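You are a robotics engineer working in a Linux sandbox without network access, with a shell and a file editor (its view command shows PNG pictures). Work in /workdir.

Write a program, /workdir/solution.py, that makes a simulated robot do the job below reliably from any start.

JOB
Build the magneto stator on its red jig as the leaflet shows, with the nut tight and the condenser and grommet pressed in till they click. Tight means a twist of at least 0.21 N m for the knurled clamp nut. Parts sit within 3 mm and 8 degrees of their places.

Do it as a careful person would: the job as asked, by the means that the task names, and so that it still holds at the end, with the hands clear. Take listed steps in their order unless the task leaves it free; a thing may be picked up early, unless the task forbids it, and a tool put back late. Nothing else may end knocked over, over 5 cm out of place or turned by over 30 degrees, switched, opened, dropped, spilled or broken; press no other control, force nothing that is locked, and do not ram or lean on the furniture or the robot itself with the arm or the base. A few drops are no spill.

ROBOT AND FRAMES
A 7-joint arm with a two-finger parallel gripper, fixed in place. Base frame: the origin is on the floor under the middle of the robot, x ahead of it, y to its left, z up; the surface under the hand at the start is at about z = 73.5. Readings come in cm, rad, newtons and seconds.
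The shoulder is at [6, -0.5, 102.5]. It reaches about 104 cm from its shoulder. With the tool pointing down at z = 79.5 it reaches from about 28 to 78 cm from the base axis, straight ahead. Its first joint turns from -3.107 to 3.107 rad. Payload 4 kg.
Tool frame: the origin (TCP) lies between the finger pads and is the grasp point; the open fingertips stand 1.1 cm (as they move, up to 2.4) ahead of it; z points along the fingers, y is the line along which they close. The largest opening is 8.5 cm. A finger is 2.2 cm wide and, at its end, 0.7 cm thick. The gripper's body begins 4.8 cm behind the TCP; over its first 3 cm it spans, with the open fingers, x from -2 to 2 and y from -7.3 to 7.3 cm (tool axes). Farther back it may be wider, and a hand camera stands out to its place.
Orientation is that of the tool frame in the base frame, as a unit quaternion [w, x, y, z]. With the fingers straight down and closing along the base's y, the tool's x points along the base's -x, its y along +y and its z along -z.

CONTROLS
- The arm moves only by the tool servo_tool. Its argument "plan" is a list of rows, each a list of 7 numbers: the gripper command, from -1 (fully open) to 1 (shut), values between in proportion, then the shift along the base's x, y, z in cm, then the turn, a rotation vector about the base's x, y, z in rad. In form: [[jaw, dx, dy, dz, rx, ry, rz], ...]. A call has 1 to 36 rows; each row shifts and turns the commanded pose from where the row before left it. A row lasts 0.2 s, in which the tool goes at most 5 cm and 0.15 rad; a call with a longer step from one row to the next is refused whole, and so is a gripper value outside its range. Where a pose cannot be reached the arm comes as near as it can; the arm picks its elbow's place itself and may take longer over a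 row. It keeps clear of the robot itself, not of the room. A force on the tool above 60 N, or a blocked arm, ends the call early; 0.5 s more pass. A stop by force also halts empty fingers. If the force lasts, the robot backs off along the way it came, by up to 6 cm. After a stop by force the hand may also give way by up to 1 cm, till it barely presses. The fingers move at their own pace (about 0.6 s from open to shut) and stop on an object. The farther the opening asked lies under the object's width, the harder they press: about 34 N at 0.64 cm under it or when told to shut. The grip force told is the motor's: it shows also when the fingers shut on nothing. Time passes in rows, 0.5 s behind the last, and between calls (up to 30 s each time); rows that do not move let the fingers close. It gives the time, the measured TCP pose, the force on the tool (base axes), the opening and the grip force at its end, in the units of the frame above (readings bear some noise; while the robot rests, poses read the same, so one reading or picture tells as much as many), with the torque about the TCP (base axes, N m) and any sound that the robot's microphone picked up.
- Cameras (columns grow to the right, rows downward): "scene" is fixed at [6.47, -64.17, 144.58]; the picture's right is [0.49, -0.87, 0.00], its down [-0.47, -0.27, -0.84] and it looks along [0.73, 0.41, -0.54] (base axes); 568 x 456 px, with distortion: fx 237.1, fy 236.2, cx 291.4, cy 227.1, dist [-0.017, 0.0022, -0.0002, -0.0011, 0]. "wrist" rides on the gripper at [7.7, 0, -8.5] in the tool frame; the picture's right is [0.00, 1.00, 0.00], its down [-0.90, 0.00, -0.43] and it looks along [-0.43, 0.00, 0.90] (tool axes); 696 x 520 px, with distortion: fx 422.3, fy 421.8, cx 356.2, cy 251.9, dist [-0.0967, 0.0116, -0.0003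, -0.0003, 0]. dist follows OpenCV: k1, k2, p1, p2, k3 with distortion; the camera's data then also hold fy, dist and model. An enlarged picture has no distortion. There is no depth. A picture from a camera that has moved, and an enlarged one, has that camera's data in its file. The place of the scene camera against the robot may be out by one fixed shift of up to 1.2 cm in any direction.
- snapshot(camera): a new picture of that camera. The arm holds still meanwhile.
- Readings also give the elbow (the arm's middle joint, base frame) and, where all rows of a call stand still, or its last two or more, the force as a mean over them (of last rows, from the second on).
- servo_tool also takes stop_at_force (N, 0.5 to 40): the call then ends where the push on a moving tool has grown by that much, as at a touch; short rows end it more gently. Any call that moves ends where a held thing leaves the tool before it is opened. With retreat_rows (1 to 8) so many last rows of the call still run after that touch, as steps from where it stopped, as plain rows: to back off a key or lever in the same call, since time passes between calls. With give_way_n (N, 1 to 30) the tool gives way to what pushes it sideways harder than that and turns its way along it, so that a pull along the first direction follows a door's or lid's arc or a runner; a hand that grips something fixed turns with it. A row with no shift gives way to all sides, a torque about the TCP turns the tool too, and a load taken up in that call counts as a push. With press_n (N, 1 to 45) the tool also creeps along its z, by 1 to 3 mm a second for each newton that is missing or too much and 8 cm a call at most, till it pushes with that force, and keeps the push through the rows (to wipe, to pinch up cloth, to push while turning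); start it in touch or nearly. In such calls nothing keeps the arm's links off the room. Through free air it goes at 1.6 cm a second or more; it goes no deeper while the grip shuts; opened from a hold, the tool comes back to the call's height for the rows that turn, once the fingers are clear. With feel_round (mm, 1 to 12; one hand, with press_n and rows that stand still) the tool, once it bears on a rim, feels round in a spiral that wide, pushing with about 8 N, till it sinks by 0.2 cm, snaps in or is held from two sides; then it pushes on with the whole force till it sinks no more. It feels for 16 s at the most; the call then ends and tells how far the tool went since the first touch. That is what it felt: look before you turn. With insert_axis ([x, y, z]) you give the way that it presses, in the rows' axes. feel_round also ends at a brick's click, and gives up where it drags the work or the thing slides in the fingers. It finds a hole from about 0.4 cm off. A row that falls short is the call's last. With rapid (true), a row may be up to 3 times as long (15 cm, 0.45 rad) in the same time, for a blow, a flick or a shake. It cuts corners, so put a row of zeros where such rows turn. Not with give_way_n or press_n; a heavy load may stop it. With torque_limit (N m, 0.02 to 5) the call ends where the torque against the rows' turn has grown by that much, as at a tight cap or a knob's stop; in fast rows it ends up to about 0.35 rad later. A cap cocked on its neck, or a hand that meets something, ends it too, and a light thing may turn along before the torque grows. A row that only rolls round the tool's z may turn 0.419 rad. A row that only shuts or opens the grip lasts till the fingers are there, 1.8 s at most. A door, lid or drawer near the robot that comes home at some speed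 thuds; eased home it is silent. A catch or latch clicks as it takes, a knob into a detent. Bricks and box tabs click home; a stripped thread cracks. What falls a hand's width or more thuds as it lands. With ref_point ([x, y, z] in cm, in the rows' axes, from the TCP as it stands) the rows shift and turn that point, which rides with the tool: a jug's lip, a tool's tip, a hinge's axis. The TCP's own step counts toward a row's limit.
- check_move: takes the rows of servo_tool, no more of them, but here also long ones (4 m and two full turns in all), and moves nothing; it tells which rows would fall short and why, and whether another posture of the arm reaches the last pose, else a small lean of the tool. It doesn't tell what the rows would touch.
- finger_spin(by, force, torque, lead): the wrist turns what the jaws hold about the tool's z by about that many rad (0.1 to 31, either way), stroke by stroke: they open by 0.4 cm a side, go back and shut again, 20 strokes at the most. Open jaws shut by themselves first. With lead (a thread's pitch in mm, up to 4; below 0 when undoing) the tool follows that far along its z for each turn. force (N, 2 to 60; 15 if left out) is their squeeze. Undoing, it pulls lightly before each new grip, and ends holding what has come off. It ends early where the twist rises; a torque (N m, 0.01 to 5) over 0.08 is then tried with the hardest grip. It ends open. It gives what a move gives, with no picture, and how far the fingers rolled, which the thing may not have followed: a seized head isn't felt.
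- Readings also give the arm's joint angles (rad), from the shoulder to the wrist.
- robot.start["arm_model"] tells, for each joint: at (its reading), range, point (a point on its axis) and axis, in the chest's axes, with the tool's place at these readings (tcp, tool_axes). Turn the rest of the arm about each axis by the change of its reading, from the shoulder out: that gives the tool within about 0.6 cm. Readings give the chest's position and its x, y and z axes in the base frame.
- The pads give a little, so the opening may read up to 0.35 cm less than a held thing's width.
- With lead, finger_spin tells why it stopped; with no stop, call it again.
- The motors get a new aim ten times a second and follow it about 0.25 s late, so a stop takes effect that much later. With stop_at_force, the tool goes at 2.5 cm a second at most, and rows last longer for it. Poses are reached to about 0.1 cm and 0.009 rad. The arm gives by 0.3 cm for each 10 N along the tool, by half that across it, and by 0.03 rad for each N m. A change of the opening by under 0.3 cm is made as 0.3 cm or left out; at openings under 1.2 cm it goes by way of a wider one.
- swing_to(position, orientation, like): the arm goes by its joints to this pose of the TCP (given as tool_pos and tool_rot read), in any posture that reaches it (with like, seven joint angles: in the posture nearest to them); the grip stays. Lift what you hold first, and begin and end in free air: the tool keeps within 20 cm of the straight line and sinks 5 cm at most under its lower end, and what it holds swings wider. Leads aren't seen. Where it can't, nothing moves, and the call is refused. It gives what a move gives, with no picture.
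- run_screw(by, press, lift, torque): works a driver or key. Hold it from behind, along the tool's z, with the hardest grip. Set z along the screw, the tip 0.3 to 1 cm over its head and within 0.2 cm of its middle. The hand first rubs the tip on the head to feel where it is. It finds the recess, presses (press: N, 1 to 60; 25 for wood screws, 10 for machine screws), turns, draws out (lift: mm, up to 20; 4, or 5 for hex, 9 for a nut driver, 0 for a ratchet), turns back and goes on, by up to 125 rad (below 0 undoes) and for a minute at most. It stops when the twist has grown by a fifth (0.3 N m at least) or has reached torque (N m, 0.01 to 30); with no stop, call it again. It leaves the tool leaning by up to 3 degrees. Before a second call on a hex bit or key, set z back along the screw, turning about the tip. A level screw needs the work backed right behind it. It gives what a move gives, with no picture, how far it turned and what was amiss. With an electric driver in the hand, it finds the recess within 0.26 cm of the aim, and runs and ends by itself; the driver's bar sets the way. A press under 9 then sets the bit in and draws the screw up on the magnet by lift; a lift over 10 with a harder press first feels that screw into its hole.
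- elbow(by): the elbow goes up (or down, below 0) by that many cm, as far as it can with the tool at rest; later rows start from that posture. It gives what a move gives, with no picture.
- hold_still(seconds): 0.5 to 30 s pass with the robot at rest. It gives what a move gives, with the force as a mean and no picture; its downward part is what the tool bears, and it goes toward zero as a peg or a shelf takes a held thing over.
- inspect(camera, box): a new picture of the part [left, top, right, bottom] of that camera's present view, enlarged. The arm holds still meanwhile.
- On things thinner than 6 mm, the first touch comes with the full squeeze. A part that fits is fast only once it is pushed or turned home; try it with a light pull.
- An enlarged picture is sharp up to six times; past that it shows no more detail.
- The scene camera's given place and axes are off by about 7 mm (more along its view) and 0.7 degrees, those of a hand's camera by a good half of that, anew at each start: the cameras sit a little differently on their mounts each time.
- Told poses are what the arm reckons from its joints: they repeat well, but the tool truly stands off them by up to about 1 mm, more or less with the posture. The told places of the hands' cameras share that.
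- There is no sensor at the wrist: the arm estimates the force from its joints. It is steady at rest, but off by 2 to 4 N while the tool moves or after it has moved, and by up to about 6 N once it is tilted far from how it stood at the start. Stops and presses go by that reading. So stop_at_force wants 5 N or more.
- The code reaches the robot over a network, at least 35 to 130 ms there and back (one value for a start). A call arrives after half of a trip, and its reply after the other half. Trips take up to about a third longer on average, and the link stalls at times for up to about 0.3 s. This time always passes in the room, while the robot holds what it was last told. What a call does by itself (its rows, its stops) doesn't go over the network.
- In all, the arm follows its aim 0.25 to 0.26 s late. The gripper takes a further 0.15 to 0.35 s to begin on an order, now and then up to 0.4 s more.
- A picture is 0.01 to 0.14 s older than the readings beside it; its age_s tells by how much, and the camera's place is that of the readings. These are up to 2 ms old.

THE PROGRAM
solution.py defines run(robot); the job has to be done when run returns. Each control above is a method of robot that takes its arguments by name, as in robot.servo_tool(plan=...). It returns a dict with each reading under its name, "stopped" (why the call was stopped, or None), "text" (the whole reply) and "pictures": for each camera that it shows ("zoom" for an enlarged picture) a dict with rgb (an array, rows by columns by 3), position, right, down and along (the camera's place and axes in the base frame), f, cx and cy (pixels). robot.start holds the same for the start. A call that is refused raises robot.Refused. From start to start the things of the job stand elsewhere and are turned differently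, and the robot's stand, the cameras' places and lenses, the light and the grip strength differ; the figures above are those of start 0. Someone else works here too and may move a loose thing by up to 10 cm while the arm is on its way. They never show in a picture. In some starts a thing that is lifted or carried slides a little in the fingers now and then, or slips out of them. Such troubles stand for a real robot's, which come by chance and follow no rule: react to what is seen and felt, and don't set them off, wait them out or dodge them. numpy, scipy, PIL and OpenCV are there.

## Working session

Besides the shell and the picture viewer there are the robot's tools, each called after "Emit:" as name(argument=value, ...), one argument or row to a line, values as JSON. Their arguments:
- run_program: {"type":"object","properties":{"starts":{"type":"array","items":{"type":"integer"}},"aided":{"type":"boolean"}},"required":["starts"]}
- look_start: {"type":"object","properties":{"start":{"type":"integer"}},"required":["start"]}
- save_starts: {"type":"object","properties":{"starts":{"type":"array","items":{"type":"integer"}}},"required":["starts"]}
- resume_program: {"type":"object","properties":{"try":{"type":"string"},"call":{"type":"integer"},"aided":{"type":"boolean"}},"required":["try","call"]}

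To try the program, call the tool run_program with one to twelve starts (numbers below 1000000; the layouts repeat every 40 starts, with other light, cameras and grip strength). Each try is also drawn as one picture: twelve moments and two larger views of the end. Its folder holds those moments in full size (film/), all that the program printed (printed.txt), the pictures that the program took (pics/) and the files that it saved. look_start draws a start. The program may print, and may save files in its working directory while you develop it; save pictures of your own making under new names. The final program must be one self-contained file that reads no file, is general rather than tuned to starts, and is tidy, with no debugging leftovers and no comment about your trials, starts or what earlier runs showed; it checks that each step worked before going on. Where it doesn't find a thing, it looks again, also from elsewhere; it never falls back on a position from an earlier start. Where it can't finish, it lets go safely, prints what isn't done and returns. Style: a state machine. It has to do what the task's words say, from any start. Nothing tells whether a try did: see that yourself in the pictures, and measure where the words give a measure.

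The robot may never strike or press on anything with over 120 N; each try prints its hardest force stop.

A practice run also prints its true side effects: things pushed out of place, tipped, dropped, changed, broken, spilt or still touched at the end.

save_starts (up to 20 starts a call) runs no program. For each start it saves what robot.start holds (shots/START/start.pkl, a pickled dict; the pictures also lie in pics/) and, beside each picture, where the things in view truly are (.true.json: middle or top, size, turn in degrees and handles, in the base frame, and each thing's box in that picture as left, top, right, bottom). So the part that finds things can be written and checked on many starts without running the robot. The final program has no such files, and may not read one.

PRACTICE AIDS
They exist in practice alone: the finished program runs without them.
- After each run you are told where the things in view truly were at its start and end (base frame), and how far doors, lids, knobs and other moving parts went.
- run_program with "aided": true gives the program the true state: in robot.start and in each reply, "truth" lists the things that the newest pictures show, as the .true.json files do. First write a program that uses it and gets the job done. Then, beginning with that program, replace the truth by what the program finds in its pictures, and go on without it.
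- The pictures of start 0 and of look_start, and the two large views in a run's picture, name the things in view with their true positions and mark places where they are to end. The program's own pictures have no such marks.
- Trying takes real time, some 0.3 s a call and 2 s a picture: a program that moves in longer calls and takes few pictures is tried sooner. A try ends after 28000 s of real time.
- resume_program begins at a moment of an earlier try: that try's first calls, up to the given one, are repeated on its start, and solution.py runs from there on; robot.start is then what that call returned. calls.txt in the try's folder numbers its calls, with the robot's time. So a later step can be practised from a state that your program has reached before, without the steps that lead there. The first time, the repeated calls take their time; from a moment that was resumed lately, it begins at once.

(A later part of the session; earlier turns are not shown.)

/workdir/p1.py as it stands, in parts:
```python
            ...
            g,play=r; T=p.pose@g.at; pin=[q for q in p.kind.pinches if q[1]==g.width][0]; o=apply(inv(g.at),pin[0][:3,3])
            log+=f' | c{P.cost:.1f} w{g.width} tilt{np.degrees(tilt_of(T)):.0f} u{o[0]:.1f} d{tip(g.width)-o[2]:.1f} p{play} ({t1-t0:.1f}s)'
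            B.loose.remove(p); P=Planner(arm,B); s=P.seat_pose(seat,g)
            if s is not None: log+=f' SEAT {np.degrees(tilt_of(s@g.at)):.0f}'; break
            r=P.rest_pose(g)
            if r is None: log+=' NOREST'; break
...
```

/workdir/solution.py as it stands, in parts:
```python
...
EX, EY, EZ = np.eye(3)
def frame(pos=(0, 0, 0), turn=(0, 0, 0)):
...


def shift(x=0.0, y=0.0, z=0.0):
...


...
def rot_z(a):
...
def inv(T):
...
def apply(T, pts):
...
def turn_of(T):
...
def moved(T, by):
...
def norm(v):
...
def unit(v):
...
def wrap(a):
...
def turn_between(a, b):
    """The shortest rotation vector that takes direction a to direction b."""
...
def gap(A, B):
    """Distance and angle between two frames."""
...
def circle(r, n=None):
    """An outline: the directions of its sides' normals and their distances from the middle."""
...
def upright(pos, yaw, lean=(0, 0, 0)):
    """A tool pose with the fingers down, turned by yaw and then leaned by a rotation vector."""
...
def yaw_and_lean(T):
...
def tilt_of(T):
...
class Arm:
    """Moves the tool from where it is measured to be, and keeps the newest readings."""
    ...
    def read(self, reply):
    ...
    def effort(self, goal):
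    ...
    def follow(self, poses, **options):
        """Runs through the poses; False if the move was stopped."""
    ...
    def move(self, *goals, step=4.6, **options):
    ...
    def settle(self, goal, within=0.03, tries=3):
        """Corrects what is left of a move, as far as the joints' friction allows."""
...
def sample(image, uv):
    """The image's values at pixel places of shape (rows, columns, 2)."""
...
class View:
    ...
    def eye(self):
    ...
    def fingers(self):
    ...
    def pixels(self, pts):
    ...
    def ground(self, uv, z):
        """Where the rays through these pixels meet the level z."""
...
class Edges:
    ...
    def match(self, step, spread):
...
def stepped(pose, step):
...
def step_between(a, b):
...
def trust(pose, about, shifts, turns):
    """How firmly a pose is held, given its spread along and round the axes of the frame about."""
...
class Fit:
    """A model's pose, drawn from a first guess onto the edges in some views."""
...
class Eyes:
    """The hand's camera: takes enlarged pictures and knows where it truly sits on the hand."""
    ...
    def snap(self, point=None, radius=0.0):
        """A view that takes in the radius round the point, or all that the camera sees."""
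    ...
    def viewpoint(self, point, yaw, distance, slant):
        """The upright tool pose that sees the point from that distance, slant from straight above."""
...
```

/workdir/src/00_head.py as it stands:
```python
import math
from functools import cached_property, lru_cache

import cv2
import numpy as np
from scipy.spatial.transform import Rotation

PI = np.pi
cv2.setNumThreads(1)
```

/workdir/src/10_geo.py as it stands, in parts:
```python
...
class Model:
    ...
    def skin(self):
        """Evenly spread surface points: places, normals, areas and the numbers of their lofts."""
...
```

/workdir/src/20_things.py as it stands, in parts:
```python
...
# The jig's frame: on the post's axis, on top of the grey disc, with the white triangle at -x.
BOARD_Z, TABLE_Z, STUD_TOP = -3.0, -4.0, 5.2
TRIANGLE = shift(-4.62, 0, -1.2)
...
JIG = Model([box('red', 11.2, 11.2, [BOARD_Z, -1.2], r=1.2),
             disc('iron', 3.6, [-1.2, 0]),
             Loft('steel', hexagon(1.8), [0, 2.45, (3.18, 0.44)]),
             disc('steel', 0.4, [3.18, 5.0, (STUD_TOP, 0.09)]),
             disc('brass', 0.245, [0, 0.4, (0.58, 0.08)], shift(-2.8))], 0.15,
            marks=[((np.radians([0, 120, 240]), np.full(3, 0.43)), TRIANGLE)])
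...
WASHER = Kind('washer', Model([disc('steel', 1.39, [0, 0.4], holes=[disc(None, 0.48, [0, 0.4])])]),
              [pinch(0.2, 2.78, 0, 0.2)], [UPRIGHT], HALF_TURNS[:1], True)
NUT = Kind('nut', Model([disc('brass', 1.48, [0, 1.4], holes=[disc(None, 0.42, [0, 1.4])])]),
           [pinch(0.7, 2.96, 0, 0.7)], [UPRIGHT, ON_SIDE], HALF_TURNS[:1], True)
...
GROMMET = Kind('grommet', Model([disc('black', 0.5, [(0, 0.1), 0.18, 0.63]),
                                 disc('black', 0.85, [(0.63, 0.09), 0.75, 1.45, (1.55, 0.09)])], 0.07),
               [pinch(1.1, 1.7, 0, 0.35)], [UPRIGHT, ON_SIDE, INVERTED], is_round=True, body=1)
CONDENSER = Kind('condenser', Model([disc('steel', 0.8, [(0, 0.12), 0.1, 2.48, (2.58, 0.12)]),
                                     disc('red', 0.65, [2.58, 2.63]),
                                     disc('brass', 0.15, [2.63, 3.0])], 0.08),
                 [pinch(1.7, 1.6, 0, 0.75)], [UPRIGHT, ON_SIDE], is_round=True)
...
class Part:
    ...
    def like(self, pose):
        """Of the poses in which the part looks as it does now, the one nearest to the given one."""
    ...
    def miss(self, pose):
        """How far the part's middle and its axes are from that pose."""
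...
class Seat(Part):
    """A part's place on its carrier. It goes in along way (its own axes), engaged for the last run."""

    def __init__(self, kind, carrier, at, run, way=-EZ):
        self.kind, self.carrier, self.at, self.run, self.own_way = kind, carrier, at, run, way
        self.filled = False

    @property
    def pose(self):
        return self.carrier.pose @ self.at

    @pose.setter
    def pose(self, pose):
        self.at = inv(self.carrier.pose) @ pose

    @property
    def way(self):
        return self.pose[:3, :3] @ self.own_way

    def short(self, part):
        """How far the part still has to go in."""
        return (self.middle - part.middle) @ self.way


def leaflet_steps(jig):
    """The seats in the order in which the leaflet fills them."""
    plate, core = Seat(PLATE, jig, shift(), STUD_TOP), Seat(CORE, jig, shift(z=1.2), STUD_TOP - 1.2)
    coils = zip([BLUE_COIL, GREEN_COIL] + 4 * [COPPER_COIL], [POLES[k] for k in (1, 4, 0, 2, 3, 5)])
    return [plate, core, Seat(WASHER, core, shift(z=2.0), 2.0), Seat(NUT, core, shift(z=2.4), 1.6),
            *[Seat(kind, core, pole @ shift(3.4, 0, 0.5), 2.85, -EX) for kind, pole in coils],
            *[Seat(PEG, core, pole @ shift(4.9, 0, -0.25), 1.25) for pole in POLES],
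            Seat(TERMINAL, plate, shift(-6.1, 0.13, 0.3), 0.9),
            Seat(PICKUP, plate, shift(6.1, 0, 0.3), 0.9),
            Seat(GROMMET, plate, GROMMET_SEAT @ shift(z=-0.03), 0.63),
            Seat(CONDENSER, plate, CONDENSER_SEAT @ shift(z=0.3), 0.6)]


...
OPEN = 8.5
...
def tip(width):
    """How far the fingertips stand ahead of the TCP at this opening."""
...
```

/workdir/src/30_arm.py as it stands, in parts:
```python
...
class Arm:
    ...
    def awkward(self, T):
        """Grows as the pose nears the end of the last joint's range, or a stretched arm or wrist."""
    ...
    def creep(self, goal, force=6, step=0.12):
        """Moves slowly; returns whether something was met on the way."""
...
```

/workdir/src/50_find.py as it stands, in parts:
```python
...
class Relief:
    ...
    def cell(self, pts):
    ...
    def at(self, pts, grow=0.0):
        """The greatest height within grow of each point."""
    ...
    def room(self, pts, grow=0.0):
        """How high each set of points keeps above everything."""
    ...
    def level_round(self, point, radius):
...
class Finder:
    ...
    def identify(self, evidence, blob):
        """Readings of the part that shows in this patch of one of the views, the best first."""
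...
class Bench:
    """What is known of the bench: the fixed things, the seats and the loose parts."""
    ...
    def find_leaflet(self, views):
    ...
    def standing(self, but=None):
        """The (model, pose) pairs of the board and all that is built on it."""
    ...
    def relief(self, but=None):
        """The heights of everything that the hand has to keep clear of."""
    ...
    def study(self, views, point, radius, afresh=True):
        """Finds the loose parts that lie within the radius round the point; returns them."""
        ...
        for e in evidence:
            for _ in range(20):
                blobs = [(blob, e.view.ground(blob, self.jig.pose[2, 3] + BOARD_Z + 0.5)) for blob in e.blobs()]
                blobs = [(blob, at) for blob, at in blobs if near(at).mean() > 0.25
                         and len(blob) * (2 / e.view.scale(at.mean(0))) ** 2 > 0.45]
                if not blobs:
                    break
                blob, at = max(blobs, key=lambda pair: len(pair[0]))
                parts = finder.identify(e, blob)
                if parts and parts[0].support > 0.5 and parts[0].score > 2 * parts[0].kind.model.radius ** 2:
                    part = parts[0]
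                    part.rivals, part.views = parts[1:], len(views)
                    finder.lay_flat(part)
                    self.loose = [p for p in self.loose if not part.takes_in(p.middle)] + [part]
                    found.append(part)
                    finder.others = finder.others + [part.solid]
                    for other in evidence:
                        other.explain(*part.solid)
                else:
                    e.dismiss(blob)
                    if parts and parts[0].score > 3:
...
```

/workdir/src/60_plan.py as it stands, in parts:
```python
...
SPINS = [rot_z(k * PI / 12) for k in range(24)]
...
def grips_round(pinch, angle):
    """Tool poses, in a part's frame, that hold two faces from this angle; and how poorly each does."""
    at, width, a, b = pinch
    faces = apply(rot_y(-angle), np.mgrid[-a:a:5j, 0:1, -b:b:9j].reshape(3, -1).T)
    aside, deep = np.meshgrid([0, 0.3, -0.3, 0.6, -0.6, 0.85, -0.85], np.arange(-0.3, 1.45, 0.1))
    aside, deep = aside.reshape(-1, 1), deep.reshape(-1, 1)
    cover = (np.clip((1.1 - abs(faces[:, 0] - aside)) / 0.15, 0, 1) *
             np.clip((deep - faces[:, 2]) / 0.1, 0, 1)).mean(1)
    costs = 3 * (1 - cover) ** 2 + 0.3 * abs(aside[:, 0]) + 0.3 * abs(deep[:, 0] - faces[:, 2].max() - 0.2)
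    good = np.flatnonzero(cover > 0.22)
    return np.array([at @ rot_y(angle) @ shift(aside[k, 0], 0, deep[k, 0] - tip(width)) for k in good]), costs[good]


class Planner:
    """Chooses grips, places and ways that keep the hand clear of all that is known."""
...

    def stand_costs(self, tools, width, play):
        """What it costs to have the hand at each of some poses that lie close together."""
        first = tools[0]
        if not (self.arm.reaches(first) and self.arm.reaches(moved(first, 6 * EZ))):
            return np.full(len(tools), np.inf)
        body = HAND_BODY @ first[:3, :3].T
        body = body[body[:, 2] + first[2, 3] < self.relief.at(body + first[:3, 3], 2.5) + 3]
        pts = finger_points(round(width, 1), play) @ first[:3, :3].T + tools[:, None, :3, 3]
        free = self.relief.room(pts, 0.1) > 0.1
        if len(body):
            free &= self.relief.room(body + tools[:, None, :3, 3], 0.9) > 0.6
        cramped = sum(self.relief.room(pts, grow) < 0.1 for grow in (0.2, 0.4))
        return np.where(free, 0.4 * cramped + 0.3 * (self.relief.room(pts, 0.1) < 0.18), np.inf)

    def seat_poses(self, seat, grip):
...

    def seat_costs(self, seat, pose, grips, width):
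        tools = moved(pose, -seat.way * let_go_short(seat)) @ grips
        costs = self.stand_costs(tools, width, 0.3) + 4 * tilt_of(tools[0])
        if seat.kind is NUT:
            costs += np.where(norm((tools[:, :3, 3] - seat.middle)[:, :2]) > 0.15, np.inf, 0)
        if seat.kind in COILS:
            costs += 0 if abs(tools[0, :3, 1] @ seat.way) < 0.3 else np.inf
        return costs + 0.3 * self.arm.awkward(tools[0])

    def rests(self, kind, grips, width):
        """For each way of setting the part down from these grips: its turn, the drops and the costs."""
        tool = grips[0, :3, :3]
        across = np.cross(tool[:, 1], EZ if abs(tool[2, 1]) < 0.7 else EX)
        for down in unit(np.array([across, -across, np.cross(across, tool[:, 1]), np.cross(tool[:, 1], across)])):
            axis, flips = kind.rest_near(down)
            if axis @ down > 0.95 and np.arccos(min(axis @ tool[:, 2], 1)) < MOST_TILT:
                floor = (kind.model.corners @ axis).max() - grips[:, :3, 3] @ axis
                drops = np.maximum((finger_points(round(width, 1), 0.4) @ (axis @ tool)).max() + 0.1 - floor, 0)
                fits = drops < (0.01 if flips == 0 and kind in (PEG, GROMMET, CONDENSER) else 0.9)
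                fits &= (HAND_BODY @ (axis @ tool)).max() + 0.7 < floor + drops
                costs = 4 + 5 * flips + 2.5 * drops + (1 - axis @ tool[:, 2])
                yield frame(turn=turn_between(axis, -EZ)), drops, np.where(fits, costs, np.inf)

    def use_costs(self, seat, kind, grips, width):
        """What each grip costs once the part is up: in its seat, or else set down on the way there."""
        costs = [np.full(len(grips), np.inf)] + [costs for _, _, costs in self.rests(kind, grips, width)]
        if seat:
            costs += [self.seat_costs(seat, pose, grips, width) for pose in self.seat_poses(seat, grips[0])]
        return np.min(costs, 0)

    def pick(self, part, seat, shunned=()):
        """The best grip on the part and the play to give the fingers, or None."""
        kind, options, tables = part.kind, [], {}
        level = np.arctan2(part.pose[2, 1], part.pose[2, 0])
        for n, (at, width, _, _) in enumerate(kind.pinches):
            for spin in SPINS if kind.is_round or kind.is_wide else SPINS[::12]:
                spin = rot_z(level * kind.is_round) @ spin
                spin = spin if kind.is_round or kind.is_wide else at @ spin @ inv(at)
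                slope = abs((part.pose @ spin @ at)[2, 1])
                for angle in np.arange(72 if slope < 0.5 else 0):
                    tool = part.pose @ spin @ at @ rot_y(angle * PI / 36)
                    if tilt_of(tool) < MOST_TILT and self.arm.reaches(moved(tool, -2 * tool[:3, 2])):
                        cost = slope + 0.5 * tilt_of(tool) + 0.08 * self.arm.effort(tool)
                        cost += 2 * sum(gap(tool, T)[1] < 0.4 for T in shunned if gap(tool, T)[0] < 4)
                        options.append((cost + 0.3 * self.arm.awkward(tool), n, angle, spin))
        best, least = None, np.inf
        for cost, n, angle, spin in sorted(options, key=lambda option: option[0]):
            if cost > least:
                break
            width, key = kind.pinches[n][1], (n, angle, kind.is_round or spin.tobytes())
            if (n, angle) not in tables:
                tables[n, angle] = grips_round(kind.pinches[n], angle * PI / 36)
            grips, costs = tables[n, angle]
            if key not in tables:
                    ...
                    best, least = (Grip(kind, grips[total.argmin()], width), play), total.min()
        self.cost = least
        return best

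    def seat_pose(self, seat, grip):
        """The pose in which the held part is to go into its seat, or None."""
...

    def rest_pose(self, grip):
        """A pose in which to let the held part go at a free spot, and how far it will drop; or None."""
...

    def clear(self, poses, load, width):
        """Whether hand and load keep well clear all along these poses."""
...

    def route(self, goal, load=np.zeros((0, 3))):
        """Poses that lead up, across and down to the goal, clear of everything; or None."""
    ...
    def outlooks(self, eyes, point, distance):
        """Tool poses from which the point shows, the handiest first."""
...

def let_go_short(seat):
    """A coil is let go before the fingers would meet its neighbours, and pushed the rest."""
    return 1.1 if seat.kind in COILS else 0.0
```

```bash
cd /workdir && python3 - <<'E'
s=open('src/60_plan.py').read()
s=s.replace("costs = 3 * (1 - cover) ** 2 + 0.3 * abs(aside[:, 0]) +","costs = 3 * (1 - cover) ** 2 + 0.2 * abs(aside[:, 0]) + 0.8 * aside[:, 0] ** 4 +")
s=s.replace("def stand_costs(self, tools, width, play):","def stand_costs(self, tools, width, play, caution=1.0):")
s=s.replace('''        cramped = sum(self.relief.room(pts, grow) < 0.1 for grow in (0.2, 0.4))
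        return np.where(free, 0.4 * cramped + 0.3 * (self.relief.room(pts, 0.1) < 0.18), np.inf)
''','''        cramped = sum(self.relief.room(pts, grow) < high for grow, high in ((0.1, 0.18), (0.2, 0.1), (0.4, 0.1)))
        return np.where(free, 0.35 * caution * cramped, np.inf)
''')
s=s.replace("self.stand_costs(tools, width, 0.3) + 4","self.stand_costs(tools, width, 0.3, 0.4) + 4")
s=s.replace("moved(pose, -seat.way * let_go_short(seat))","moved(pose, -seat.way * seat.spare)")
s=s[:s.index("\n\ndef let_go_short")]
s=s.replace('''    def pick(self, part, seat, shunned=()):
        """The best grip on the part and the play to give the fingers, or None."""''','''    def pick(self, part, seat, shunned=(), least=np.inf):
        """The best grip on the part, if one costs under least, and the play to give the fingers."""''')
s=s.replace("best, least = None, np.inf\n","best = None\n")
s=s.replace("        self.cost = least\n","")
a=s.index("    def rest_pose(self"); b=s.index("    def clear(self")
s=s[:a]+'''    def rest_pose(self, grip, seat):
        """A pose in which to let the held part go, such that it can be taken on from there, and its drop."""
        kind, here = grip.kind, self.arm.pose[:3, 3]
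        spots = apply(self.bench.jig.pose, np.mgrid[-24:13:2, -28:29:2, 0:1].reshape(3, -1).T)
        spots[:, 2] = self.relief.at(spots)
        costs = 0.02 * norm(spots - here) + 0.08 * abs(norm((spots - self.arm.shoulder)[:, :2]) - 54)
        costs += sum(self.relief.at(spots, grow) > spots[:, 2] + 0.1 for grow in (4, 7))
        spots = [spots[k] for k in np.argsort(costs) if spots[k, 2] < self.relief.table + 1.1
                 and self.relief.level_round(spots[k], kind.model.radius + 2)]
        found = []
        for turn, flips, drops, _ in sorted(self.rests(kind, grip.at[None], grip.width), key=lambda r: r[3][0]):
            lying = turn @ frame(-kind.model.middle)
            lying = moved(lying, EZ * (drops[0] - apply(lying, kind.model.corners)[:, 2].min()))
            for spot in spots[:90:2]:
                poses = [moved(spin @ lying, spot) for spin in SPINS]
                outward = unit((spot - self.arm.shoulder)[:2])
                costs = [self.stand_costs(T[None], grip.width, 0.45)[0] + 0.1 * self.arm.effort(T) +
                         0.3 * self.arm.awkward(T) - abs(T[:2, 1] @ outward) * tilt_of(T) + abs(pose[:2, 2] @ outward)
                         for pose, T in ((pose, pose @ grip.at) for pose in poses)]
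                if min(costs) < np.inf:
                    found.append((poses[np.argmin(costs)], drops[0]))
                    down = Part(kind, moved(found[-1][0], -EZ * drops[0]))
                    if not seat or self.pick(down, seat, least=3.5 + 5 * flips + (flips > 0)):
                        return found[-1]
                    if len(found) > 8:
                        break
        return found[0] if found else None

'''+s[b:]
s=s.replace("yield frame(turn=turn_between(axis, -EZ)), drops,","yield frame(turn=turn_between(axis, -EZ)), flips, drops,")
s=s.replace("[costs for _, _, costs in self.rests(kind, grips, width)]","[rest[3] for rest in self.rests(kind, grips, width)]")
s=s.replace("its turn, the drops and the costs","its turn, the flips left, drops and costs")
open('src/60_plan.py','w').write(s)
s=open('src/20_things.py').read()
s=s.replace('''    """A part's place on its carrier. It goes in along way (its own axes), engaged for the last run."""

    def __init__(self, kind, carrier, at, run, way=-EZ):
        self.kind, self.carrier, self.at, self.run, self.own_way = kind, carrier, at, run, way
        self.filled = False
''','''    """A part's place on its carrier.

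    The part goes in along way (in its own axes) and is engaged for the last run of it. It is let
    go with spare left to go, where the fingers have no room for the rest.
    """

    def __init__(self, kind, carrier, at, run, spare=0.0, way=-EZ):
        self.kind, self.carrier, self.at, self.filled = kind, carrier, at, False
        self.run, self.spare, self.own_way = run, spare, way
''')
s=s.replace("Seat(WASHER, core, shift(z=2.0), 2.0)","Seat(WASHER, core, shift(z=2.0), 2.0, 0.2)").replace("2.85, -EX)","2.85, 1.3, -EX)")
open('src/20_things.py','w').write(s)
E
cat > src/70_job.py <<'E'


# ---------------------------------------------------------------- the job

class GiveUp(Exception):
    """The job can't be finished."""


class Setback(Exception):
    """A step went wrong and has to be tried again."""


def red_patches(view, z):
    """Jig poses for the red patches in a view, with how far each is from the jig's size."""
    r, g, b = np.moveaxis(view.smooth + 4, 2, 0)
    red = ((r > 1.55 * g) & (g < 1.45 * b) & (r > 1.4 * b)).astype(np.uint8)
    count, label = cv2.connectedComponents(cv2.morphologyEx(red, cv2.MORPH_CLOSE, np.ones((5, 5))))
    patches = [np.argwhere(label == k)[:, ::-1] for k in range(1, count)]
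    boxes = [cv2.minAreaRect(view.ground(uv, z)[:, :2].astype(np.float32)) for uv in patches if len(uv) > 40]
    return [(norm(np.array(sides) - 12), frame((*middle, z + 1.2), EZ * np.radians(angle)))
            for middle, sides, angle in boxes]


class Job:
    """The state machine: each state is a method that returns the next state."""

    def __init__(self, robot):
        self.arm = Arm(robot)
        self.eyes = Eyes(self.arm)
        self.rng = np.random.default_rng(0)
        self.bench = self.seat = self.part = self.grip = self.goal = None
        self.tries, self.shunned = Counter(), []

    def run(self):
        state = self.find_jig
        while state:
            try:
                state = state()
            except Setback as setback:
                self.trouble = str(setback)
                state = self.recover

    def attempt(self, what, most):
        """Counts a try; returns how many went before it."""
        self.tries[what] += 1
        if self.tries[what] > most:
            raise GiveUp(f'too many tries at {what}')
        return self.tries[what] - 1

    # ------------------------------------------------------------ moving and looking

    def planner(self, target=None):
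        return Planner(self.arm, self.bench, target)

    def held(self):
        return self.grip.part(self.arm.pose)

    def check_hold(self):
        if self.grip and abs(self.arm.width - self.grip.width + 0.1) > 0.45:
            raise Setback('the part has left the fingers')

    def go(self, goal):
        """Travels to the goal, clear of everything."""
        load = apply(inv(self.grip.at), self.grip.kind.model.skin[0][::4]) if self.grip else np.zeros((0, 3))
        poses = self.planner().route(goal, load)
        if poses is None:
            raise Setback('no free way')
        self.arm.follow(poses)
        self.check_hold()
        if self.arm.stopped or gap(self.arm.pose, goal)[0] > 0.4 or gap(self.arm.pose, goal)[1] > 0.06:
            raise Setback('the arm did not arrive')

    def rise(self, height):
        self.arm.move(moved(self.arm.pose, EZ * height), step=2.5)

    def look(self, point, radius, count=2, distance=24, whim=0.0):
        """Views of the point from several sides; whim makes the choice of sides less regular."""
        self.arm.asked, views, planner = OPEN, [], self.planner()
        for _ in range(count):
            options = planner.outlooks(self.eyes, point, distance)
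            costs = [cost + whim * self.rng.random() +
                     sum(12 * max(0.5 - norm(way - unit(v.eye - point)), 0) for v in views)
                     for cost, _, way in options]
            goal = next((options[k][1] for k in np.argsort(costs)[:12] if planner.route(options[k][1])), None)
            if goal is None:
                raise Setback('no free view')
            self.go(goal)
            views.append(self.eyes.snap(point, radius))
        return views

    def refit_carrier(self, views, carrier, others):
        """Draws the part that carries a seat onto the views."""
        held = trust(carrier.pose, carrier.pose, (0.1, 0.1, 0.015), (0.002, 0.002, 0.015))
        fit = Fit(views, carrier.kind.model, carrier.pose, 0.3, others + self.bench.standing(carrier)[2:], held)
        if fit.seen > 8 * len(views) and fit.support > 0.5:
            carrier.pose = fit.pose
        return fit

    def refit_grip(self, view):
        """Measures how the held part sits in the fingers."""
        view.width, part = self.grip.width, self.grip.part(view.tool)
        model, about = part.kind.model, moved(view.tool, part.middle - view.tool[:3, 3])
        for reach, shifts, turns in ((0.3, (0.12, 0.04, 0.05), (0.02, 0.06 / max(1, model.radius / 2), 0.02)),
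                                     (0.9, (0.4, 0.05, 0.4), (0.05, 0.3 / max(1, model.radius / 2), 0.08))):
            fit = Fit([view], model, part.pose, reach, (), trust(part.pose, about, shifts, turns))
            if fit.support > 0.62:
                self.grip.at = inv(fit.pose) @ view.tool
                return True
        return False

    # ------------------------------------------------------------ getting to know the bench

    def find_jig(self):
        n = self.attempt('finding the jig', 9)
        bearing = (0, -0.6, 0.6)[n % 3] + 0.25 * (n // 3)
        point = np.r_[(self.arm.shoulder + apply(rot_z(bearing), (55 - 5 * (n // 3), 0, 0)))[:2], TABLE_TOP]
        self.arm.move(self.eyes.viewpoint(point, bearing + 0.2, 46, 0.3))
        self.overview = self.eyes.snap()
        miss, self.goal = min(red_patches(self.overview, TABLE_TOP + 2.8), key=lambda p: p[0], default=(9, None))
        return self.calibrate if miss < 3 + n // 3 else self.find_jig

    def calibrate(self):
        jig, arm, eyes, views = self.goal, self.arm, self.eyes, []
        point = jig[:3, 3]
        bearing = np.arctan2(*(point - arm.shoulder)[1::-1])
        for yaw, slant, side in ((0.2, 0.15, -0.24), (0.2, 0.55, 0.24), (1.7, 0.45, 0),
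                                 (3.3, 0.15, 0.24), (3.3, 0.4, -0.24)):
            arm.move(eyes.viewpoint(point, bearing + yaw, 25.5, slant, side))
            views.append(eyes.snap(point, 7.5))
        held = trust(jig, jig, 1, (0.01, 0.01, 0.2))
        poses = [Fit(views, JIG, jig @ rot_z(k * PI / 2), 1.5, held=held).pose for k in range(4)]
        jig = max(poses, key=lambda pose: sum(
            np.log(sample(v.smooth, v.pixels(apply(pose @ TRIANGLE, [[[0, 0, 0]]])))[0, 0, 1] + 20) for v in views))
        arm.move(eyes.viewpoint(apply(jig, (-16, 0, TABLE_Z)), bearing + 1.7, 30, 0.1))
        finger_views = []
        for width in (5.0, 2.0):
            arm.grip(width)
            finger_views.append(eyes.snap(apply(arm.pose, (0, 0, 0.5)), 3.0))
        jig = eyes.calibrate(views, finger_views, jig)
        if Fit(views, JIG, jig, 0.05, held=trust(jig, jig, 0.002, 0.0005)).support < 0.75:
            return self.find_jig
        self.bench = Bench(jig, views)
        return self.survey

    def survey(self):
        """Looks over the whole bench, cell by cell."""
        n, bench, seen = self.tries['survey'], self.bench, []
        self.tries['survey'] += 1
        for row, y in enumerate((27, 9, -9, -27)):
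            for x in (-15, 1, 17)[::-1 if row % 2 else 1]:
                point = apply(bench.jig.pose, (x, y, BOARD_Z))
                seen.append((self.look(point, 11.5, 1, 36, n)[0], point))
        bench.find_leaflet([self.overview] + [seen[k][0] for k in (2, 3, 8, 9)])
        bench.loose = []
        for view, point in seen:
            bench.study([view], point, 12.5, afresh=False)
        return self.next_seat

    # ------------------------------------------------------------ getting a part

    def next_seat(self):
        self.seat = next((seat for seat in self.bench.seats if not seat.filled), None)
        self.tries, self.shunned = Counter(survey=1), []
        return self.choose if self.seat else self.finish

    def choose(self):
        """Settles on the loose part to look at next."""
        kind, loose = self.seat.kind, self.bench.loose
        right = [part for part in loose if part.kind is kind]
        if right:
            self.part = max(right, key=lambda part: min(part.score / kind.model.radius ** 2, 5.5) -
                            0.01 * norm(part.middle - self.arm.pose[:3, 3]))
            return self.locate
        wanted = Counter(seat.kind for seat in self.bench.seats if not seat.filled)
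        doubtful = [part for part in loose + self.bench.lumps if part.views < 2 and (
            part in self.bench.lumps or any(rival.kind is kind for rival in part.rivals) or
            sum(other.kind is part.kind for other in loose) > wanted[part.kind])]
        if doubtful:
            self.part = max(doubtful, key=lambda part: (part in loose, any(r.kind is kind for r in part.rivals)))
            return self.locate
        return self.search

    def search(self):
        """Looks for a missing part: round where it was last, then everywhere."""
        n = self.attempt(f'finding the {self.seat.kind.name}', 6)
        if n % 2 or not self.part:
            return self.survey_again
        point = self.part.middle
        self.bench.study(self.look(point, 14, 1, 38, n), point, 15)
        return self.choose

    def survey_again(self):
        self.survey()
        return self.choose

    def locate(self):
        n = self.attempt(f'looking at the {self.seat.kind.name}', 40)
        point, radius = self.part.middle, self.part.kind.model.radius + 3
        views = self.look(point, radius + 0.5, 2, 22 + radius * 0.6, min(n / 4, 2))
        found = [part for part in self.bench.study(views, point, radius - 1) if part.kind is self.seat.kind]
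        if not found:
            return self.choose
        self.part = min(found, key=lambda part: norm(part.middle - point))
        return self.pick if norm(self.part.middle - point) < 2 else self.locate

    def pick(self):
        self.attempt(f'picking up the {self.seat.kind.name}', 16)
        arm, part = self.arm, self.part
        choice = self.planner(part).pick(part, self.seat if part.kind is self.seat.kind else None, self.shunned)
        if not choice:
            raise Setback('no room to grip')
        grip, play = choice
        tool = part.pose @ grip.at
        up = unit(EZ - tool[2, 1] * tool[:3, 1])
        self.shunned.append(tool)
        arm.asked = grip.width + 2 * play
        self.go(moved(tool, 3.2 * up))
        view = self.eyes.snap(part.middle, part.kind.model.radius + 0.8)
        held = trust(part.pose, frame(part.middle), (0.08, 0.08, 0.01), (0.004, 0.004, 0.04))
        fit = Fit([view], part.kind.model, part.pose, 0.3, self.bench.standing()[1:], held)
        if fit.support < 0.5 or Part(part.kind, fit.pose).miss(part.pose)[0] > 0.35:
            self.shunned.pop()
            return self.locate
        part.pose = Part(part.kind, fit.pose).like(part.pose)
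        tool = part.pose @ grip.at
        arm.move(moved(tool, 2.2 * up))
        arm.creep(tool, 7, 0.3)
        if gap(arm.pose, tool)[0] > 0.25:
            raise Setback('the fingers met something')
        if not arm.stopped:
            arm.settle(tool, 0.05, 1)
        off = step_between(tool, arm.pose)
        arm.grip(0)
        grip.at = stepped(grip.at, off * (1, 0, 1, 0, 1, 0))
        self.grip = grip
        self.check_hold()
        self.bench.loose.remove(part)
        self.shunned.pop()
        arm.move(moved(arm.pose, 3 * EZ), step=1.0)
        self.check_hold()
        return self.carry

    def carry(self):
        """Takes the held part over its seat if it can go in as it is held."""
        self.attempt(f'carrying the {self.seat.kind.name}', 20)
        seat = self.seat
        self.goal = self.planner().seat_pose(seat, self.grip) if self.grip.kind is seat.kind else None
        if self.goal is None:
            return self.set_down
        above = EZ * (2.6 if seat.kind in COILS else 1.2) - seat.way * (seat.run + 0.3)
        self.go(moved(self.goal, above) @ self.grip.at)
        return self.align

    def set_down(self):
        """Puts the held part on a free spot, as near to upright as the grip allows."""
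        arm, grip = self.arm, self.grip
        rest = self.planner().rest_pose(grip, self.seat if grip.kind is self.seat.kind else None)
        if not rest:
            raise Setback('no free spot')
        pose, drop = rest
        self.go(moved(pose, 2 * EZ) @ grip.at)
        self.refit_grip(self.eyes.snap(self.held().middle, grip.kind.model.radius + 0.9))
        pose = Part(grip.kind, pose).like(self.held().pose)
        arm.move(moved(pose, 0.6 * EZ) @ grip.at)
        arm.creep(moved(pose, EZ * (0 if drop > 0.1 else -0.3)) @ grip.at, 5, 0.08)
        self.let_go()
        self.rise(4)
        return self.locate

    def let_go(self, play=0.45):
        self.part, width = self.held(), self.grip.width
        self.grip = None
        self.arm.grip(width + 2 * play)

    # ------------------------------------------------------------ building it in

    def align(self):
        """Brings the held part to the mouth of its seat, by views that show them both."""
        arm, seat, grip = self.arm, self.seat, self.grip
        for n in range(4):
            view = self.eyes.snap(self.held().middle - EZ * (n == 0), max(grip.kind.model.radius, 3.2) + 0.5)
            if not self.refit_grip(view):
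                return self.set_down
            self.refit_carrier([view], seat.carrier, [grip.part(view.tool).solid])
            self.goal = Part(seat.kind, seat.pose).like(self.held().pose)
            tool = moved(self.goal, -seat.way * (seat.run + 0.3)) @ grip.at
            off, askew = gap(arm.pose, tool)
            if n == 0 and not np.isfinite(self.planner().seat_costs(seat, self.goal, grip.at[None], grip.width, 0)):
                self.rise(2)
                return self.carry
            if n == 0:
                arm.move(moved(tool, EZ * (arm.pose[2, 3] - tool[2, 3])))
            if arm.creep(tool, 7, 0.4):
                raise Setback('the part met something')
            self.check_hold()
            if off < 0.1 and askew < 0.025:
                break
        return self.insert

    def insert(self):
        arm, seat = self.arm, self.seat
        end = moved(self.goal, seat.way * (0.25 if not seat.spare else -seat.spare)) @ self.grip.at
        arm.creep(end, 7, 0.1)
        self.check_hold()
        if seat.kind is NUT:
            return self.tighten
        if seat.short(self.held()) > seat.spare + 0.3 or seat.kind in (GROMMET, CONDENSER):
            arm.follow([arm.pose] * 2, press_n=25 if seat.kind in (GROMMET, CONDENSER) else 10, feel_round=3,
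                       insert_axis=[float(v) for v in seat.way])
            self.check_hold()
        if seat.short(self.held()) > seat.spare + 0.3:
            arm.move(moved(arm.pose, -seat.way * (seat.run + 0.5 - seat.short(self.held()))), step=0.5)
            self.attempt(f'fitting the {seat.kind.name}', 6)
            self.rise(1)
            return self.carry
        self.let_go(0.3)
        if seat.kind in COILS:
            return self.push_coil
        self.rise(5)
        return self.check

    def push_coil(self):
        """Pushes the coil home with a finger on either side of its pole."""
        arm, seat = self.arm, self.seat
        yaw = np.arctan2(seat.way[1], seat.way[0])
        yaw += PI * (abs(wrap(yaw_and_lean(arm.pose)[0] - yaw)) > PI / 2)
        home = upright(seat.middle - seat.way * 1.85 + EZ * (tip(1.9) - 0.25), yaw)
        arm.move(moved(arm.pose, -seat.way * 2.3), step=1.2)
        arm.asked = 1.9
        arm.move(moved(home, -seat.way * (seat.spare + 0.6)))
        arm.creep(moved(home, seat.way * 0.3), 6, 0.12)
        arm.move(moved(arm.pose, -seat.way * 0.4))
        self.rise(5)
        return self.check

    def tighten(self):
        arm = self.arm
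        for _ in range(8):
            arm.call('finger_spin', by=31, force=20, torque=0.35, lead=1.25)
            if 'twist' in arm.text or 'torque' in arm.text.split('time_s')[0]:
                break
        self.grip = None
        arm.grip(4)
        self.rise(5)
        return self.check

    def check(self):
        """Looks whether the part sits in its seat."""
        seat = self.seat
        views = self.look(seat.middle, max(seat.kind.model.radius, 3.5) + 0.5, 2, 24)
        pose = seat.pose
        self.refit_carrier(views, seat.carrier, [(seat.kind.model, pose)])
        fit = Fit(views, seat.kind.model, seat.pose, 0.5, self.bench.standing()[2:])
        off, askew = Part(seat.kind, fit.pose).miss(seat.pose)
        self.result = off, askew, fit.support, seat.short(Part(seat.kind, fit.pose))
        if fit.support > 0.5 and off < 0.3 and askew < 0.12:
            seat.filled = True
            if seat.kind.is_wide:
                held = trust(pose, pose, (0.05, 0.05, 0.01), (0.002, 0.002, 0.03))
                seat.pose = Fit(views, seat.kind.model, pose, 0.3, self.bench.standing(seat)[2:], held).pose
            return self.next_seat
        raise GiveUp(f'the {seat.kind.name} is not in its place')

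    def recover(self):
        self.attempt(f'the {self.seat.kind.name if self.seat else "survey"} ({self.trouble})', 6)
        if self.grip and abs(self.arm.width - self.grip.width + 0.1) > 0.45:
            self.part, self.grip = self.held(), None
            self.part.pose[2, 3] = self.bench.jig.pose[2, 3] + BOARD_Z
        self.rise(4)
        return self.carry if self.grip else self.choose if self.seat else self.survey

    def finish(self):
        self.rise(5)
        print('The stator is built.')


def run(robot):
    Job(robot).run()
E
sed -i 's/^from functools/from collections import Counter\nfrom functools/' src/00_head.py
python3 - <<'E'
s=open('/workdir/src/20_things.py').read()
s=s.replace("BOARD_Z, TABLE_Z, STUD_TOP =","TABLE_TOP = 73.5\nBOARD_Z, TABLE_Z, STUD_TOP =")
open('/workdir/src/20_things.py','w').write(s)
s=open('/workdir/src/60_plan.py').read()
s=s.replace("def seat_costs(self, seat, pose, grips, width):","def seat_costs(self, seat, pose, grips, width, play=0.3):").replace("self.stand_costs(tools, width, 0.3, 0.4)","self.stand_costs(tools, width, play, 0.4)")
open('/workdir/src/60_plan.py','w').write(s)
s=open('/workdir/src/50_find.py').read()
s=s.replace('''                    part.rivals, part.views = parts[1:], len(views)
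''','')
s=s.replace('''                parts = finder.identify(e, blob)
''','''                parts = finder.identify(e, blob)
                if parts:
                    parts[0].rivals, parts[0].views = parts[1:], len(views)
''')
open('/workdir/src/50_find.py','w').write(s)
E
cat > probes/debug.py <<'E'


# ======== development harness (not part of the final program)
import os, time, re, pickle, traceback
np.set_printoptions(suppress=True, precision=2, linewidth=200)
_START = int(re.findall(r'start(\d+)', os.getcwd())[-1]) if re.findall(r'start(\d+)', os.getcwd()) else -1
_LOG = open('log.txt', 'w', buffering=1)
_T = dict(t=0.0, n=0, pic=0, calls=0, t0=time.time(), job=None)
def log(*a): print('%6.1f' % _T['t'], *a, file=_LOG)
def _jig(p):
    j = _T['job']
    return apply(inv(j.bench.jig.pose), p) if j and j.bench else np.asarray(p)
class _Robot:
    def __init__(s, r): s.r, s.start, s.Refused = r, r.start, r.Refused
    def __getattr__(s, name):
        def call(**k):
            _T['calls'] += 1
            r = getattr(s.r, name)(**k)
            if name in ('inspect', 'snapshot'): return r
            _T['t'] = r.get('time_s', _T['t'])
            o = {a: (np.round(b, 2) if a == 'insert_axis' else b) for a, b in k.items() if a != 'plan'}
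            tx = r['text']
            extra = ' | '.join(l for l in tx.split('\n') if l.strip() and not re.match(r'(time_s|tool_pos|tool_rot|contact_force|moment|grip_width|finger_force|joint angles|elbow|chest)', l))
            if 'tool_pos' in r:
                log('    #%d %s %d' % (_T['calls'], name[:6], len(k.get('plan', []))), o or '', _jig(r['tool_pos']), 'F', np.round(r['contact_force'], 0), 'w', r['grip_width'], 'e%.0f' % r['elbow'][2], 'q7 %.1f' % r['joint angles'][6], extra[:420])
            return r
        return call
_fit0 = Fit.__init__
def _fit(self, views, model, pose, reach, others=(), held=None):
    import sys
    who = sys._getframe(1).f_code.co_name
    _fit0(self, views, model, pose, reach, others, held)
    if who in ('polish', 'calibrate', '<listcomp>', 'find_leaflet', 'lay_flat', '<genexpr>'): return
    _T['n'] += 1
    a, b = apply(pose, model.middle), apply(self.pose, model.middle)
    R = views[0].tool[:3, :3] if who == 'refit_grip' else np.eye(3)
    log('   fit%d %s sup %.2f seen %.0f' % (_T['n'], who, self.support, self.seen), 'shift', (b - a) @ R, 'turn', np.degrees(turn_of(self.pose @ inv(pose)) @ R).round(1))
    ims = []
    for v, e, sc in zip(views, self.edges, self.scores):
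        im = (255 * (v.rgb[..., ::-1] / 255.) ** 0.8).astype(np.uint8).copy()
        for (u, w), s in zip(e.uv, sc): cv2.circle(im, (int(u * 8), int(w * 8)), 9, (0, 255, 0) if s > .15 else (0, 0, 255), -1, cv2.LINE_AA, 3)
        cv2.putText(im, '%d %s' % (_T['n'], who), (5, 25), 0, 0.9, (0, 255, 255), 2); ims.append(cv2.resize(im, (696, 520)))
    os.makedirs('fit', exist_ok=True); cv2.imwrite('fit/%03d.jpg' % _T['n'], np.hstack(ims[:2]))
Fit.__init__ = _fit
def _desc(p): return '%s %s t%.0f s%.0f/%.2f' % (p.kind.name, _jig(p.middle).round(1), np.degrees(np.arccos(np.clip(p.pose[2, 2], -1, 1))), getattr(p, 'score', 0), getattr(p, 'support', 0))
_study0 = Bench.study
def _study(self, views, point, radius, *a, **k):
    r = _study0(self, views, point, radius, *a, **k)
    if r or len(views) > 1: log('   study', '; '.join(_desc(p) for p in r))
    return r
Bench.study = _study
_pick0 = Planner.pick
def _pick(self, part, seat, *a, **k):
    r = _pick0(self, part, seat, *a, **k)
    if r and 'least' not in k:
        g = r[0]; pin = [q for q in part.kind.pinches if q[1] == g.width][0]; o = apply(inv(g.at), pin[0][:3, 3]); T = part.pose @ g.at
        log('   plan w%.2f tilt%.0f cam%s u%.2f d%.2f play%.2f' % (g.width, np.degrees(tilt_of(T)), 'hi' if T[2, 0] > 0 else 'lo', o[0], tip(g.width) - o[2], r[1]))
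    return r
Planner.pick = _pick
def _wrap(name):
    f = getattr(Job, name)
    def g(self):
        log(name.upper(), self.seat.kind.name if self.seat else '', getattr(self, 'trouble', '') if name == 'recover' else '', '(real %.0f cpu %.0f)' % (time.time() - _T['t0'], time.process_time()) if name == 'next_seat' else '')
        r = f(self)
        return r
    g.__name__ = name
    setattr(Job, name, g)
for _n, _f in list(vars(Job).items()):
    if callable(_f) and _f.__code__.co_argcount == 1 and _n not in ('run', 'held', 'check_hold', 'holds'): _wrap(_n)
_SKIP = {}
_ns = Job.next_seat
def _next(self):
    if not hasattr(self, 'cut'):
        self.cut = True
        self.bench.seats = [s for k, s in enumerate(self.bench.seats) if k not in _SKIP.get(_START, ())]
    return _ns(self)
Job.next_seat = _next
def run(robot):
    job = _T['job'] = Job(_Robot(robot))
    try:
        job.run()
    except Exception as e:
        log(traceback.format_exc()); print(repr(e)[:150])
    print('filled', sum(s.filled for s in job.bench.seats) if job.bench else 0, 'sim %.0f real %.0f cpu %.0f' % (_T['t'], time.time() - _T['t0'], time.process_time()))
E
cat > mk.sh <<'E'
#!/bin/bash
cd /workdir; cat src/*.py probes/debug.py > solution.py; [ -n "$1" ] && echo "$1" >> solution.py; python3 -m pyflakes solution.py 2>/dev/null; python3 -c "import ast;ast.parse(open('solution.py').read())"
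E
chmod +x mk.sh; ./mk.sh "_SKIP={0:range(4,20),1:[2,3,*range(7,10),*range(12,20)],5:range(1,16)}"
sed -i 's/P.rest_pose(g)/P.rest_pose(g,seat)/; s/c{P.cost:.1f} //' p1.py; python3 p1.py 0 | tail -19 | cut -c1-250
```

```text
0 washer         [-7. 28. -2.] t0 | w2.78 tilt0 u0.0 d0.2 p0.55 (0.7s) SEAT 0
0 nut            [-10.   3.  -2.] t0 | w2.96 tilt0 u0.0 d0.5 p0.55 (0.4s) SEAT 0
0 blue coil      [ -4. -26.  -2.] t0 | w2.8 tilt0 u0.0 d0.9 p0.55 (0.1s) SEAT 0
0 green coil     [-14. -18.  -3.] t90 | w2.8 tilt50 u-0.6 d0.2 p0.55 (0.3s) rest 40 drop0.2 (0.3s) | w2.8 tilt0 u0.0 d0.6 p0.55 (0.2s) SEAT 0
0 copper coil    [-17. -14.  -3.] t0 | w2.8 tilt0 u0.0 d0.3 p0.55 (0.4s) SEAT 0
0 copper coil    [ -1. -19.  -2.] t0 | w2.8 tilt0 u0.0 d0.3 p0.55 (0.4s) SEAT 0
0 copper coil    [ 14. -33.  -3.] t0 | w2.8 tilt5 u0.0 d-0.2 p0.55 (0.3s) SEAT 5
0 copper coil    [-10. -31.  -1.] t34 | w1.5 tilt2 u0.3 d0.7 p0.55 (0.1s) rest 35 drop0.0 (0.4s) | w2.8 tilt0 u0.0 d0.3 p0.55 (0.4s) SEAT 0
0 peg            [-3.  8. -2.] t0 | w1.2 tilt0 u0.6 d0.3 p0.55 (0.8s) SEAT 0
0 peg            [-15.   4.  -3.] t0 | w1.2 tilt0 u-0.6 d0.3 p0.55 (0.8s) SEAT 0
0 peg            [ 1. -8. -2.] t0 | w1.2 tilt0 u-0.8 d0.3 p0.55 (0.8s) SEAT 0
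0 peg            [ 16. -23.  -3.] t0 | w1.2 tilt0 u-0.6 d0.3 p0.55 (0.7s) SEAT 0
0 peg            [ -7. -24.  -2.] t0 | w1.2 tilt0 u-0.8 d0.3 p0.55 (0.7s) SEAT 0
0 peg            [  3. -30.  -2.] t0 | w1.2 tilt0 u-0.8 d0.3 p0.55 (0.8s) SEAT 0
0 terminal block [  1. -23.  -2.] t0 | w2.39 tilt0 u0.3 d0.4 p0.55 (0.4s) SEAT 0
0 pickup         [15. 10. -2.] t0 | w2.79 tilt0 u-0.3 d0.4 p0.55 (0.4s) SEAT 0
0 grommet        [-12. -24.  -3.] t0 | w1.7 tilt0 u-0.6 d0.3 p0.55 (0.7s) SEAT 0
0 condenser      [14. -9. -2.] t90 | w1.6 tilt0 u-0.0 d0.2 p0.55 (0.1s) rest 0 drop0.0 (0.3s) | w1.6 tilt40 u-0.3 d0.1 p0.55 (0.2s) rest 50 drop0.0 (0.8s) | w1.6 tilt0 u-0.3 d0.9 p0.55 (0.7s) SEAT 0
time 18.913047075271606
```

Emit:
run_program(
  starts=[0,1,5],
)

```text
start 0: the program ran to its end; ended at 473 s after 195 calls; force stops 0; side effects: none; picture: runs/011_start0/film.png
truly, at the start (base frame, cm): stator back plate middle [70.0, 25.5, 75.1], turned -90.0 degrees; six pole core middle [55.1, 19.9, 75.5], turned 85.0 degrees; thick clamp washer middle [56.5, 29.5, 75.5], turned -90.0 degrees; green charge coil middle [60.3, -11.6, 75.6], turned -90.0 degrees; white locking peg middle [57.1, -14.6, 75.6], turned -150.0 degrees; copper lighting coil middle [49.4, -14.2, 74.6], turned 106.0 degrees; white locking peg middle [52.9, 11.3, 75.6], turned -145.0 degrees; copper lighting coil middle [52.7, -32.8, 74.9], turned 176.0 degrees; white locking peg middle [60.8, -6.3, 75.6], turned 53.0 degrees; blue battery coil middle [52.0, -18.6, 75.6], turned 33.0 degrees; white locking peg middle [77.6, 0.3, 75.6], turned 168.0 degrees; copper lighting coil middle [78.2, 4.2, 75.6], turned -74.0 degrees; white locking peg middle [73.6, -25.1, 75.6], turned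 35.0 degrees; copper lighting coil middle [62.6, -28.2, 75.6], turned 83.0 degrees; white locking peg middle [58.4, -28.8, 75.6], turned -10.0 degrees; black pulse pickup middle [73.2, -11.1, 75.3], turned -65.0 degrees
truly, at the end (base frame, cm): stator back plate middle [63.0, 2.0, 78.3], turned -90.0 degrees; six pole core middle [63.0, 2.0, 79.9], turned 89.0 degrees; thick clamp washer middle [63.1, 2.0, 81.1], turned -122.0 degrees; green charge coil middle [60.3, -11.6, 75.6], turned -90.0 degrees; white locking peg middle [57.1, -14.6, 75.6], turned -150.0 degrees; copper lighting coil middle [49.4, -14.2, 74.6], turned 106.0 degrees; white locking peg middle [52.9, 11.3, 75.6], turned -145.0 degrees; copper lighting coil middle [52.7, -32.8, 74.9], turned 176.0 degrees; white locking peg middle [60.8, -6.3, 75.6], turned 53.0 degrees; blue battery coil middle [52.0, -18.6, 75.6], turned 33.0 degrees; white locking peg middle [77.6, 0.3, 75.6], turned 168.0 degrees; copper lighting coil middle [78.2, 4.2, 75.6], turned -74.0 degrees; white locking peg middle [73.6, -25.1, 75.6], turned 35.0 degrees; copper lighting coil middle [62.6, -28.2, 75.6], turned 83.0 degrees; white locking peg middle [58.4, -28.8, 75.6], turned -10.0 degrees; black pulse pickup middle [73.2, -11.1, 75.3], turned -65.0 degrees
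The stator is built.
filled 4 sim 473 real 680 cpu 44

start 1: the program ran to its end; ended at 378 s after 232 calls; force stops 0; side effects: none; picture: runs/011_start1/film.png
truly, at the start (base frame, cm): stator back plate middle [65.0, 30.5, 75.1], turned -90.0 degrees; six pole core middle [45.4, 24.2, 75.3], turned 29.0 degrees; thick clamp washer middle [51.5, 34.5, 75.5], turned -90.0 degrees; green charge coil middle [44.2, -11.2, 74.3], turned -97.0 degrees; white locking peg middle [59.5, -1.4, 75.6], turned 16.0 degrees; copper lighting coil middle [41.3, -6.8, 74.6], turned -36.0 degrees; copper lighting coil middle [47.7, -23.8, 75.6], turned 65.0 degrees; blue battery coil middle [54.1, -18.7, 75.6], turned 167.0 degrees; white locking peg middle [73.8, -16.2, 74.6], turned -109.0 degrees; copper lighting coil middle [57.0, -12.5, 75.6], turned -90.0 degrees; white locking peg middle [50.7, -16.6, 75.6], turned 69.0 degrees; copper lighting coil middle [72.1, -26.6, 74.6], turned 49.0 degrees; white locking peg middle [60.7, -23.5, 75.6], turned -5.0 degrees; black pulse pickup middle [72.7, 16.7, 75.3], turned 50.0 degrees; yellow terminal block middle [58.7, -15.9, 75.4], turned 129.0 degrees; knurled clamp nut middle [47.7, 10.2, 75.2], turned -106.0 degrees
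truly, at the end (base frame, cm): stator back plate middle [58.0, 7.0, 78.3], turned -90.0 degrees; six pole core middle [58.0, 6.9, 79.9], turned -27.0 degrees; thick clamp washer middle [51.5, 34.5, 75.5], turned -90.0 degrees; green charge coil middle [58.2, 3.5, 79.4], turned -87.0 degrees; white locking peg middle [59.5, -1.4, 75.6], turned 16.0 degrees; copper lighting coil middle [41.3, -6.8, 74.6], turned -36.0 degrees; white locking peg middle [43.4, 11.5, 74.6], turned -128.0 degrees; copper lighting coil middle [47.7, -23.8, 75.6], turned 65.0 degrees; white locking peg middle [55.0, 14.7, 75.6], turned -67.0 degrees; blue battery coil middle [57.7, 10.6, 79.4], turned -87.0 degrees; copper lighting coil middle [61.2, 9.0, 79.4], turned -149.0 degrees; black pulse pickup middle [72.7, 16.7, 75.3], turned 50.0 degrees; yellow terminal block middle [58.7, -15.9, 75.4], turned 129.0 degrees; knurled clamp nut middle [47.7, 10.2, 75.2], turned -106.0 degrees; silver condenser middle [71.8, -2.5, 75.3], turned 122.0 degrees; red stator jig middle [58.0, 6.9, 78.6], turned -90.0 degrees
GiveUp('the copper coil is not in its place')
filled 4 sim 378 real 489 cpu 41

start 5: the program ran to its end; ended at 630 s after 377 calls; force stops 0; side effects: none; picture: runs/011_start5/film.png
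truly, at the start (base frame, cm): stator back plate middle [65.0, 20.5, 75.1], turned -90.0 degrees; six pole core middle [44.9, 10.9, 75.3], turned -103.0 degrees; thick clamp washer middle [51.5, 24.5, 75.5], turned -90.0 degrees; green charge coil middle [43.3, -13.4, 74.3], turned -173.0 degrees; white locking peg middle [59.5, 8.9, 75.6], turned -105.0 degrees; copper lighting coil middle [58.8, -21.5, 75.6], turned 65.0 degrees; white locking peg middle [42.8, -8.8, 74.6], turned 88.0 degrees; copper lighting coil middle [58.7, -28.0, 75.6], turned 136.0 degrees; white locking peg middle [67.3, -18.7, 75.6], turned -170.0 degrees; blue battery coil middle [58.6, -37.4, 74.6], turned 78.0 degrees; white locking peg middle [63.0, -24.8, 76.0], turned -90.0 degrees; copper lighting coil middle [73.4, 1.5, 75.6], turned 139.0 degrees; white locking peg middle [73.2, -33.7, 75.6], turned -165.0 degrees; copper lighting coil middle [43.2, -24.4, 74.3], turned 27.0 degrees; white locking peg middle [59.9, -33.5, 75.6], turned 156.0 degrees; black pulse pickup middle [68.6, -5.7, 75.3], turned 12.0 degrees
truly, at the end (base frame, cm): stator back plate middle [58.0, -3.0, 78.3], turned -90.0 degrees; six pole core middle [44.9, 10.9, 75.3], turned -103.0 degrees; thick clamp washer middle [51.5, 24.5, 75.5], turned -90.0 degrees; green charge coil middle [43.3, -13.4, 74.3], turned -173.0 degrees; white locking peg middle [59.5, 8.9, 75.6], turned -105.0 degrees; copper lighting coil middle [58.8, -21.5, 75.6], turned 65.0 degrees; white locking peg middle [42.8, -8.8, 74.6], turned 88.0 degrees; copper lighting coil middle [58.7, -28.0, 75.6], turned 136.0 degrees; white locking peg middle [67.3, -18.7, 75.6], turned -170.0 degrees; blue battery coil middle [58.6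, -37.4, 74.6], turned 78.0 degrees; white locking peg middle [63.0, -24.8, 76.0], turned -90.0 degrees; white locking peg middle [73.2, -33.7, 75.6], turned -165.0 degrees; copper lighting coil middle [43.2, -24.4, 74.3], turned 27.0 degrees; white locking peg middle [59.9, -33.5, 75.6], turned 156.0 degrees; black pulse pickup middle [64.1, -3.0, 78.8], turned 90.0 degrees; yellow terminal block middle [51.9, -3.1, 79.0], turned 90.0 degrees
GiveUp('too many tries at looking at the condenser')
filled 4 sim 630 real 706 cpu 100
```

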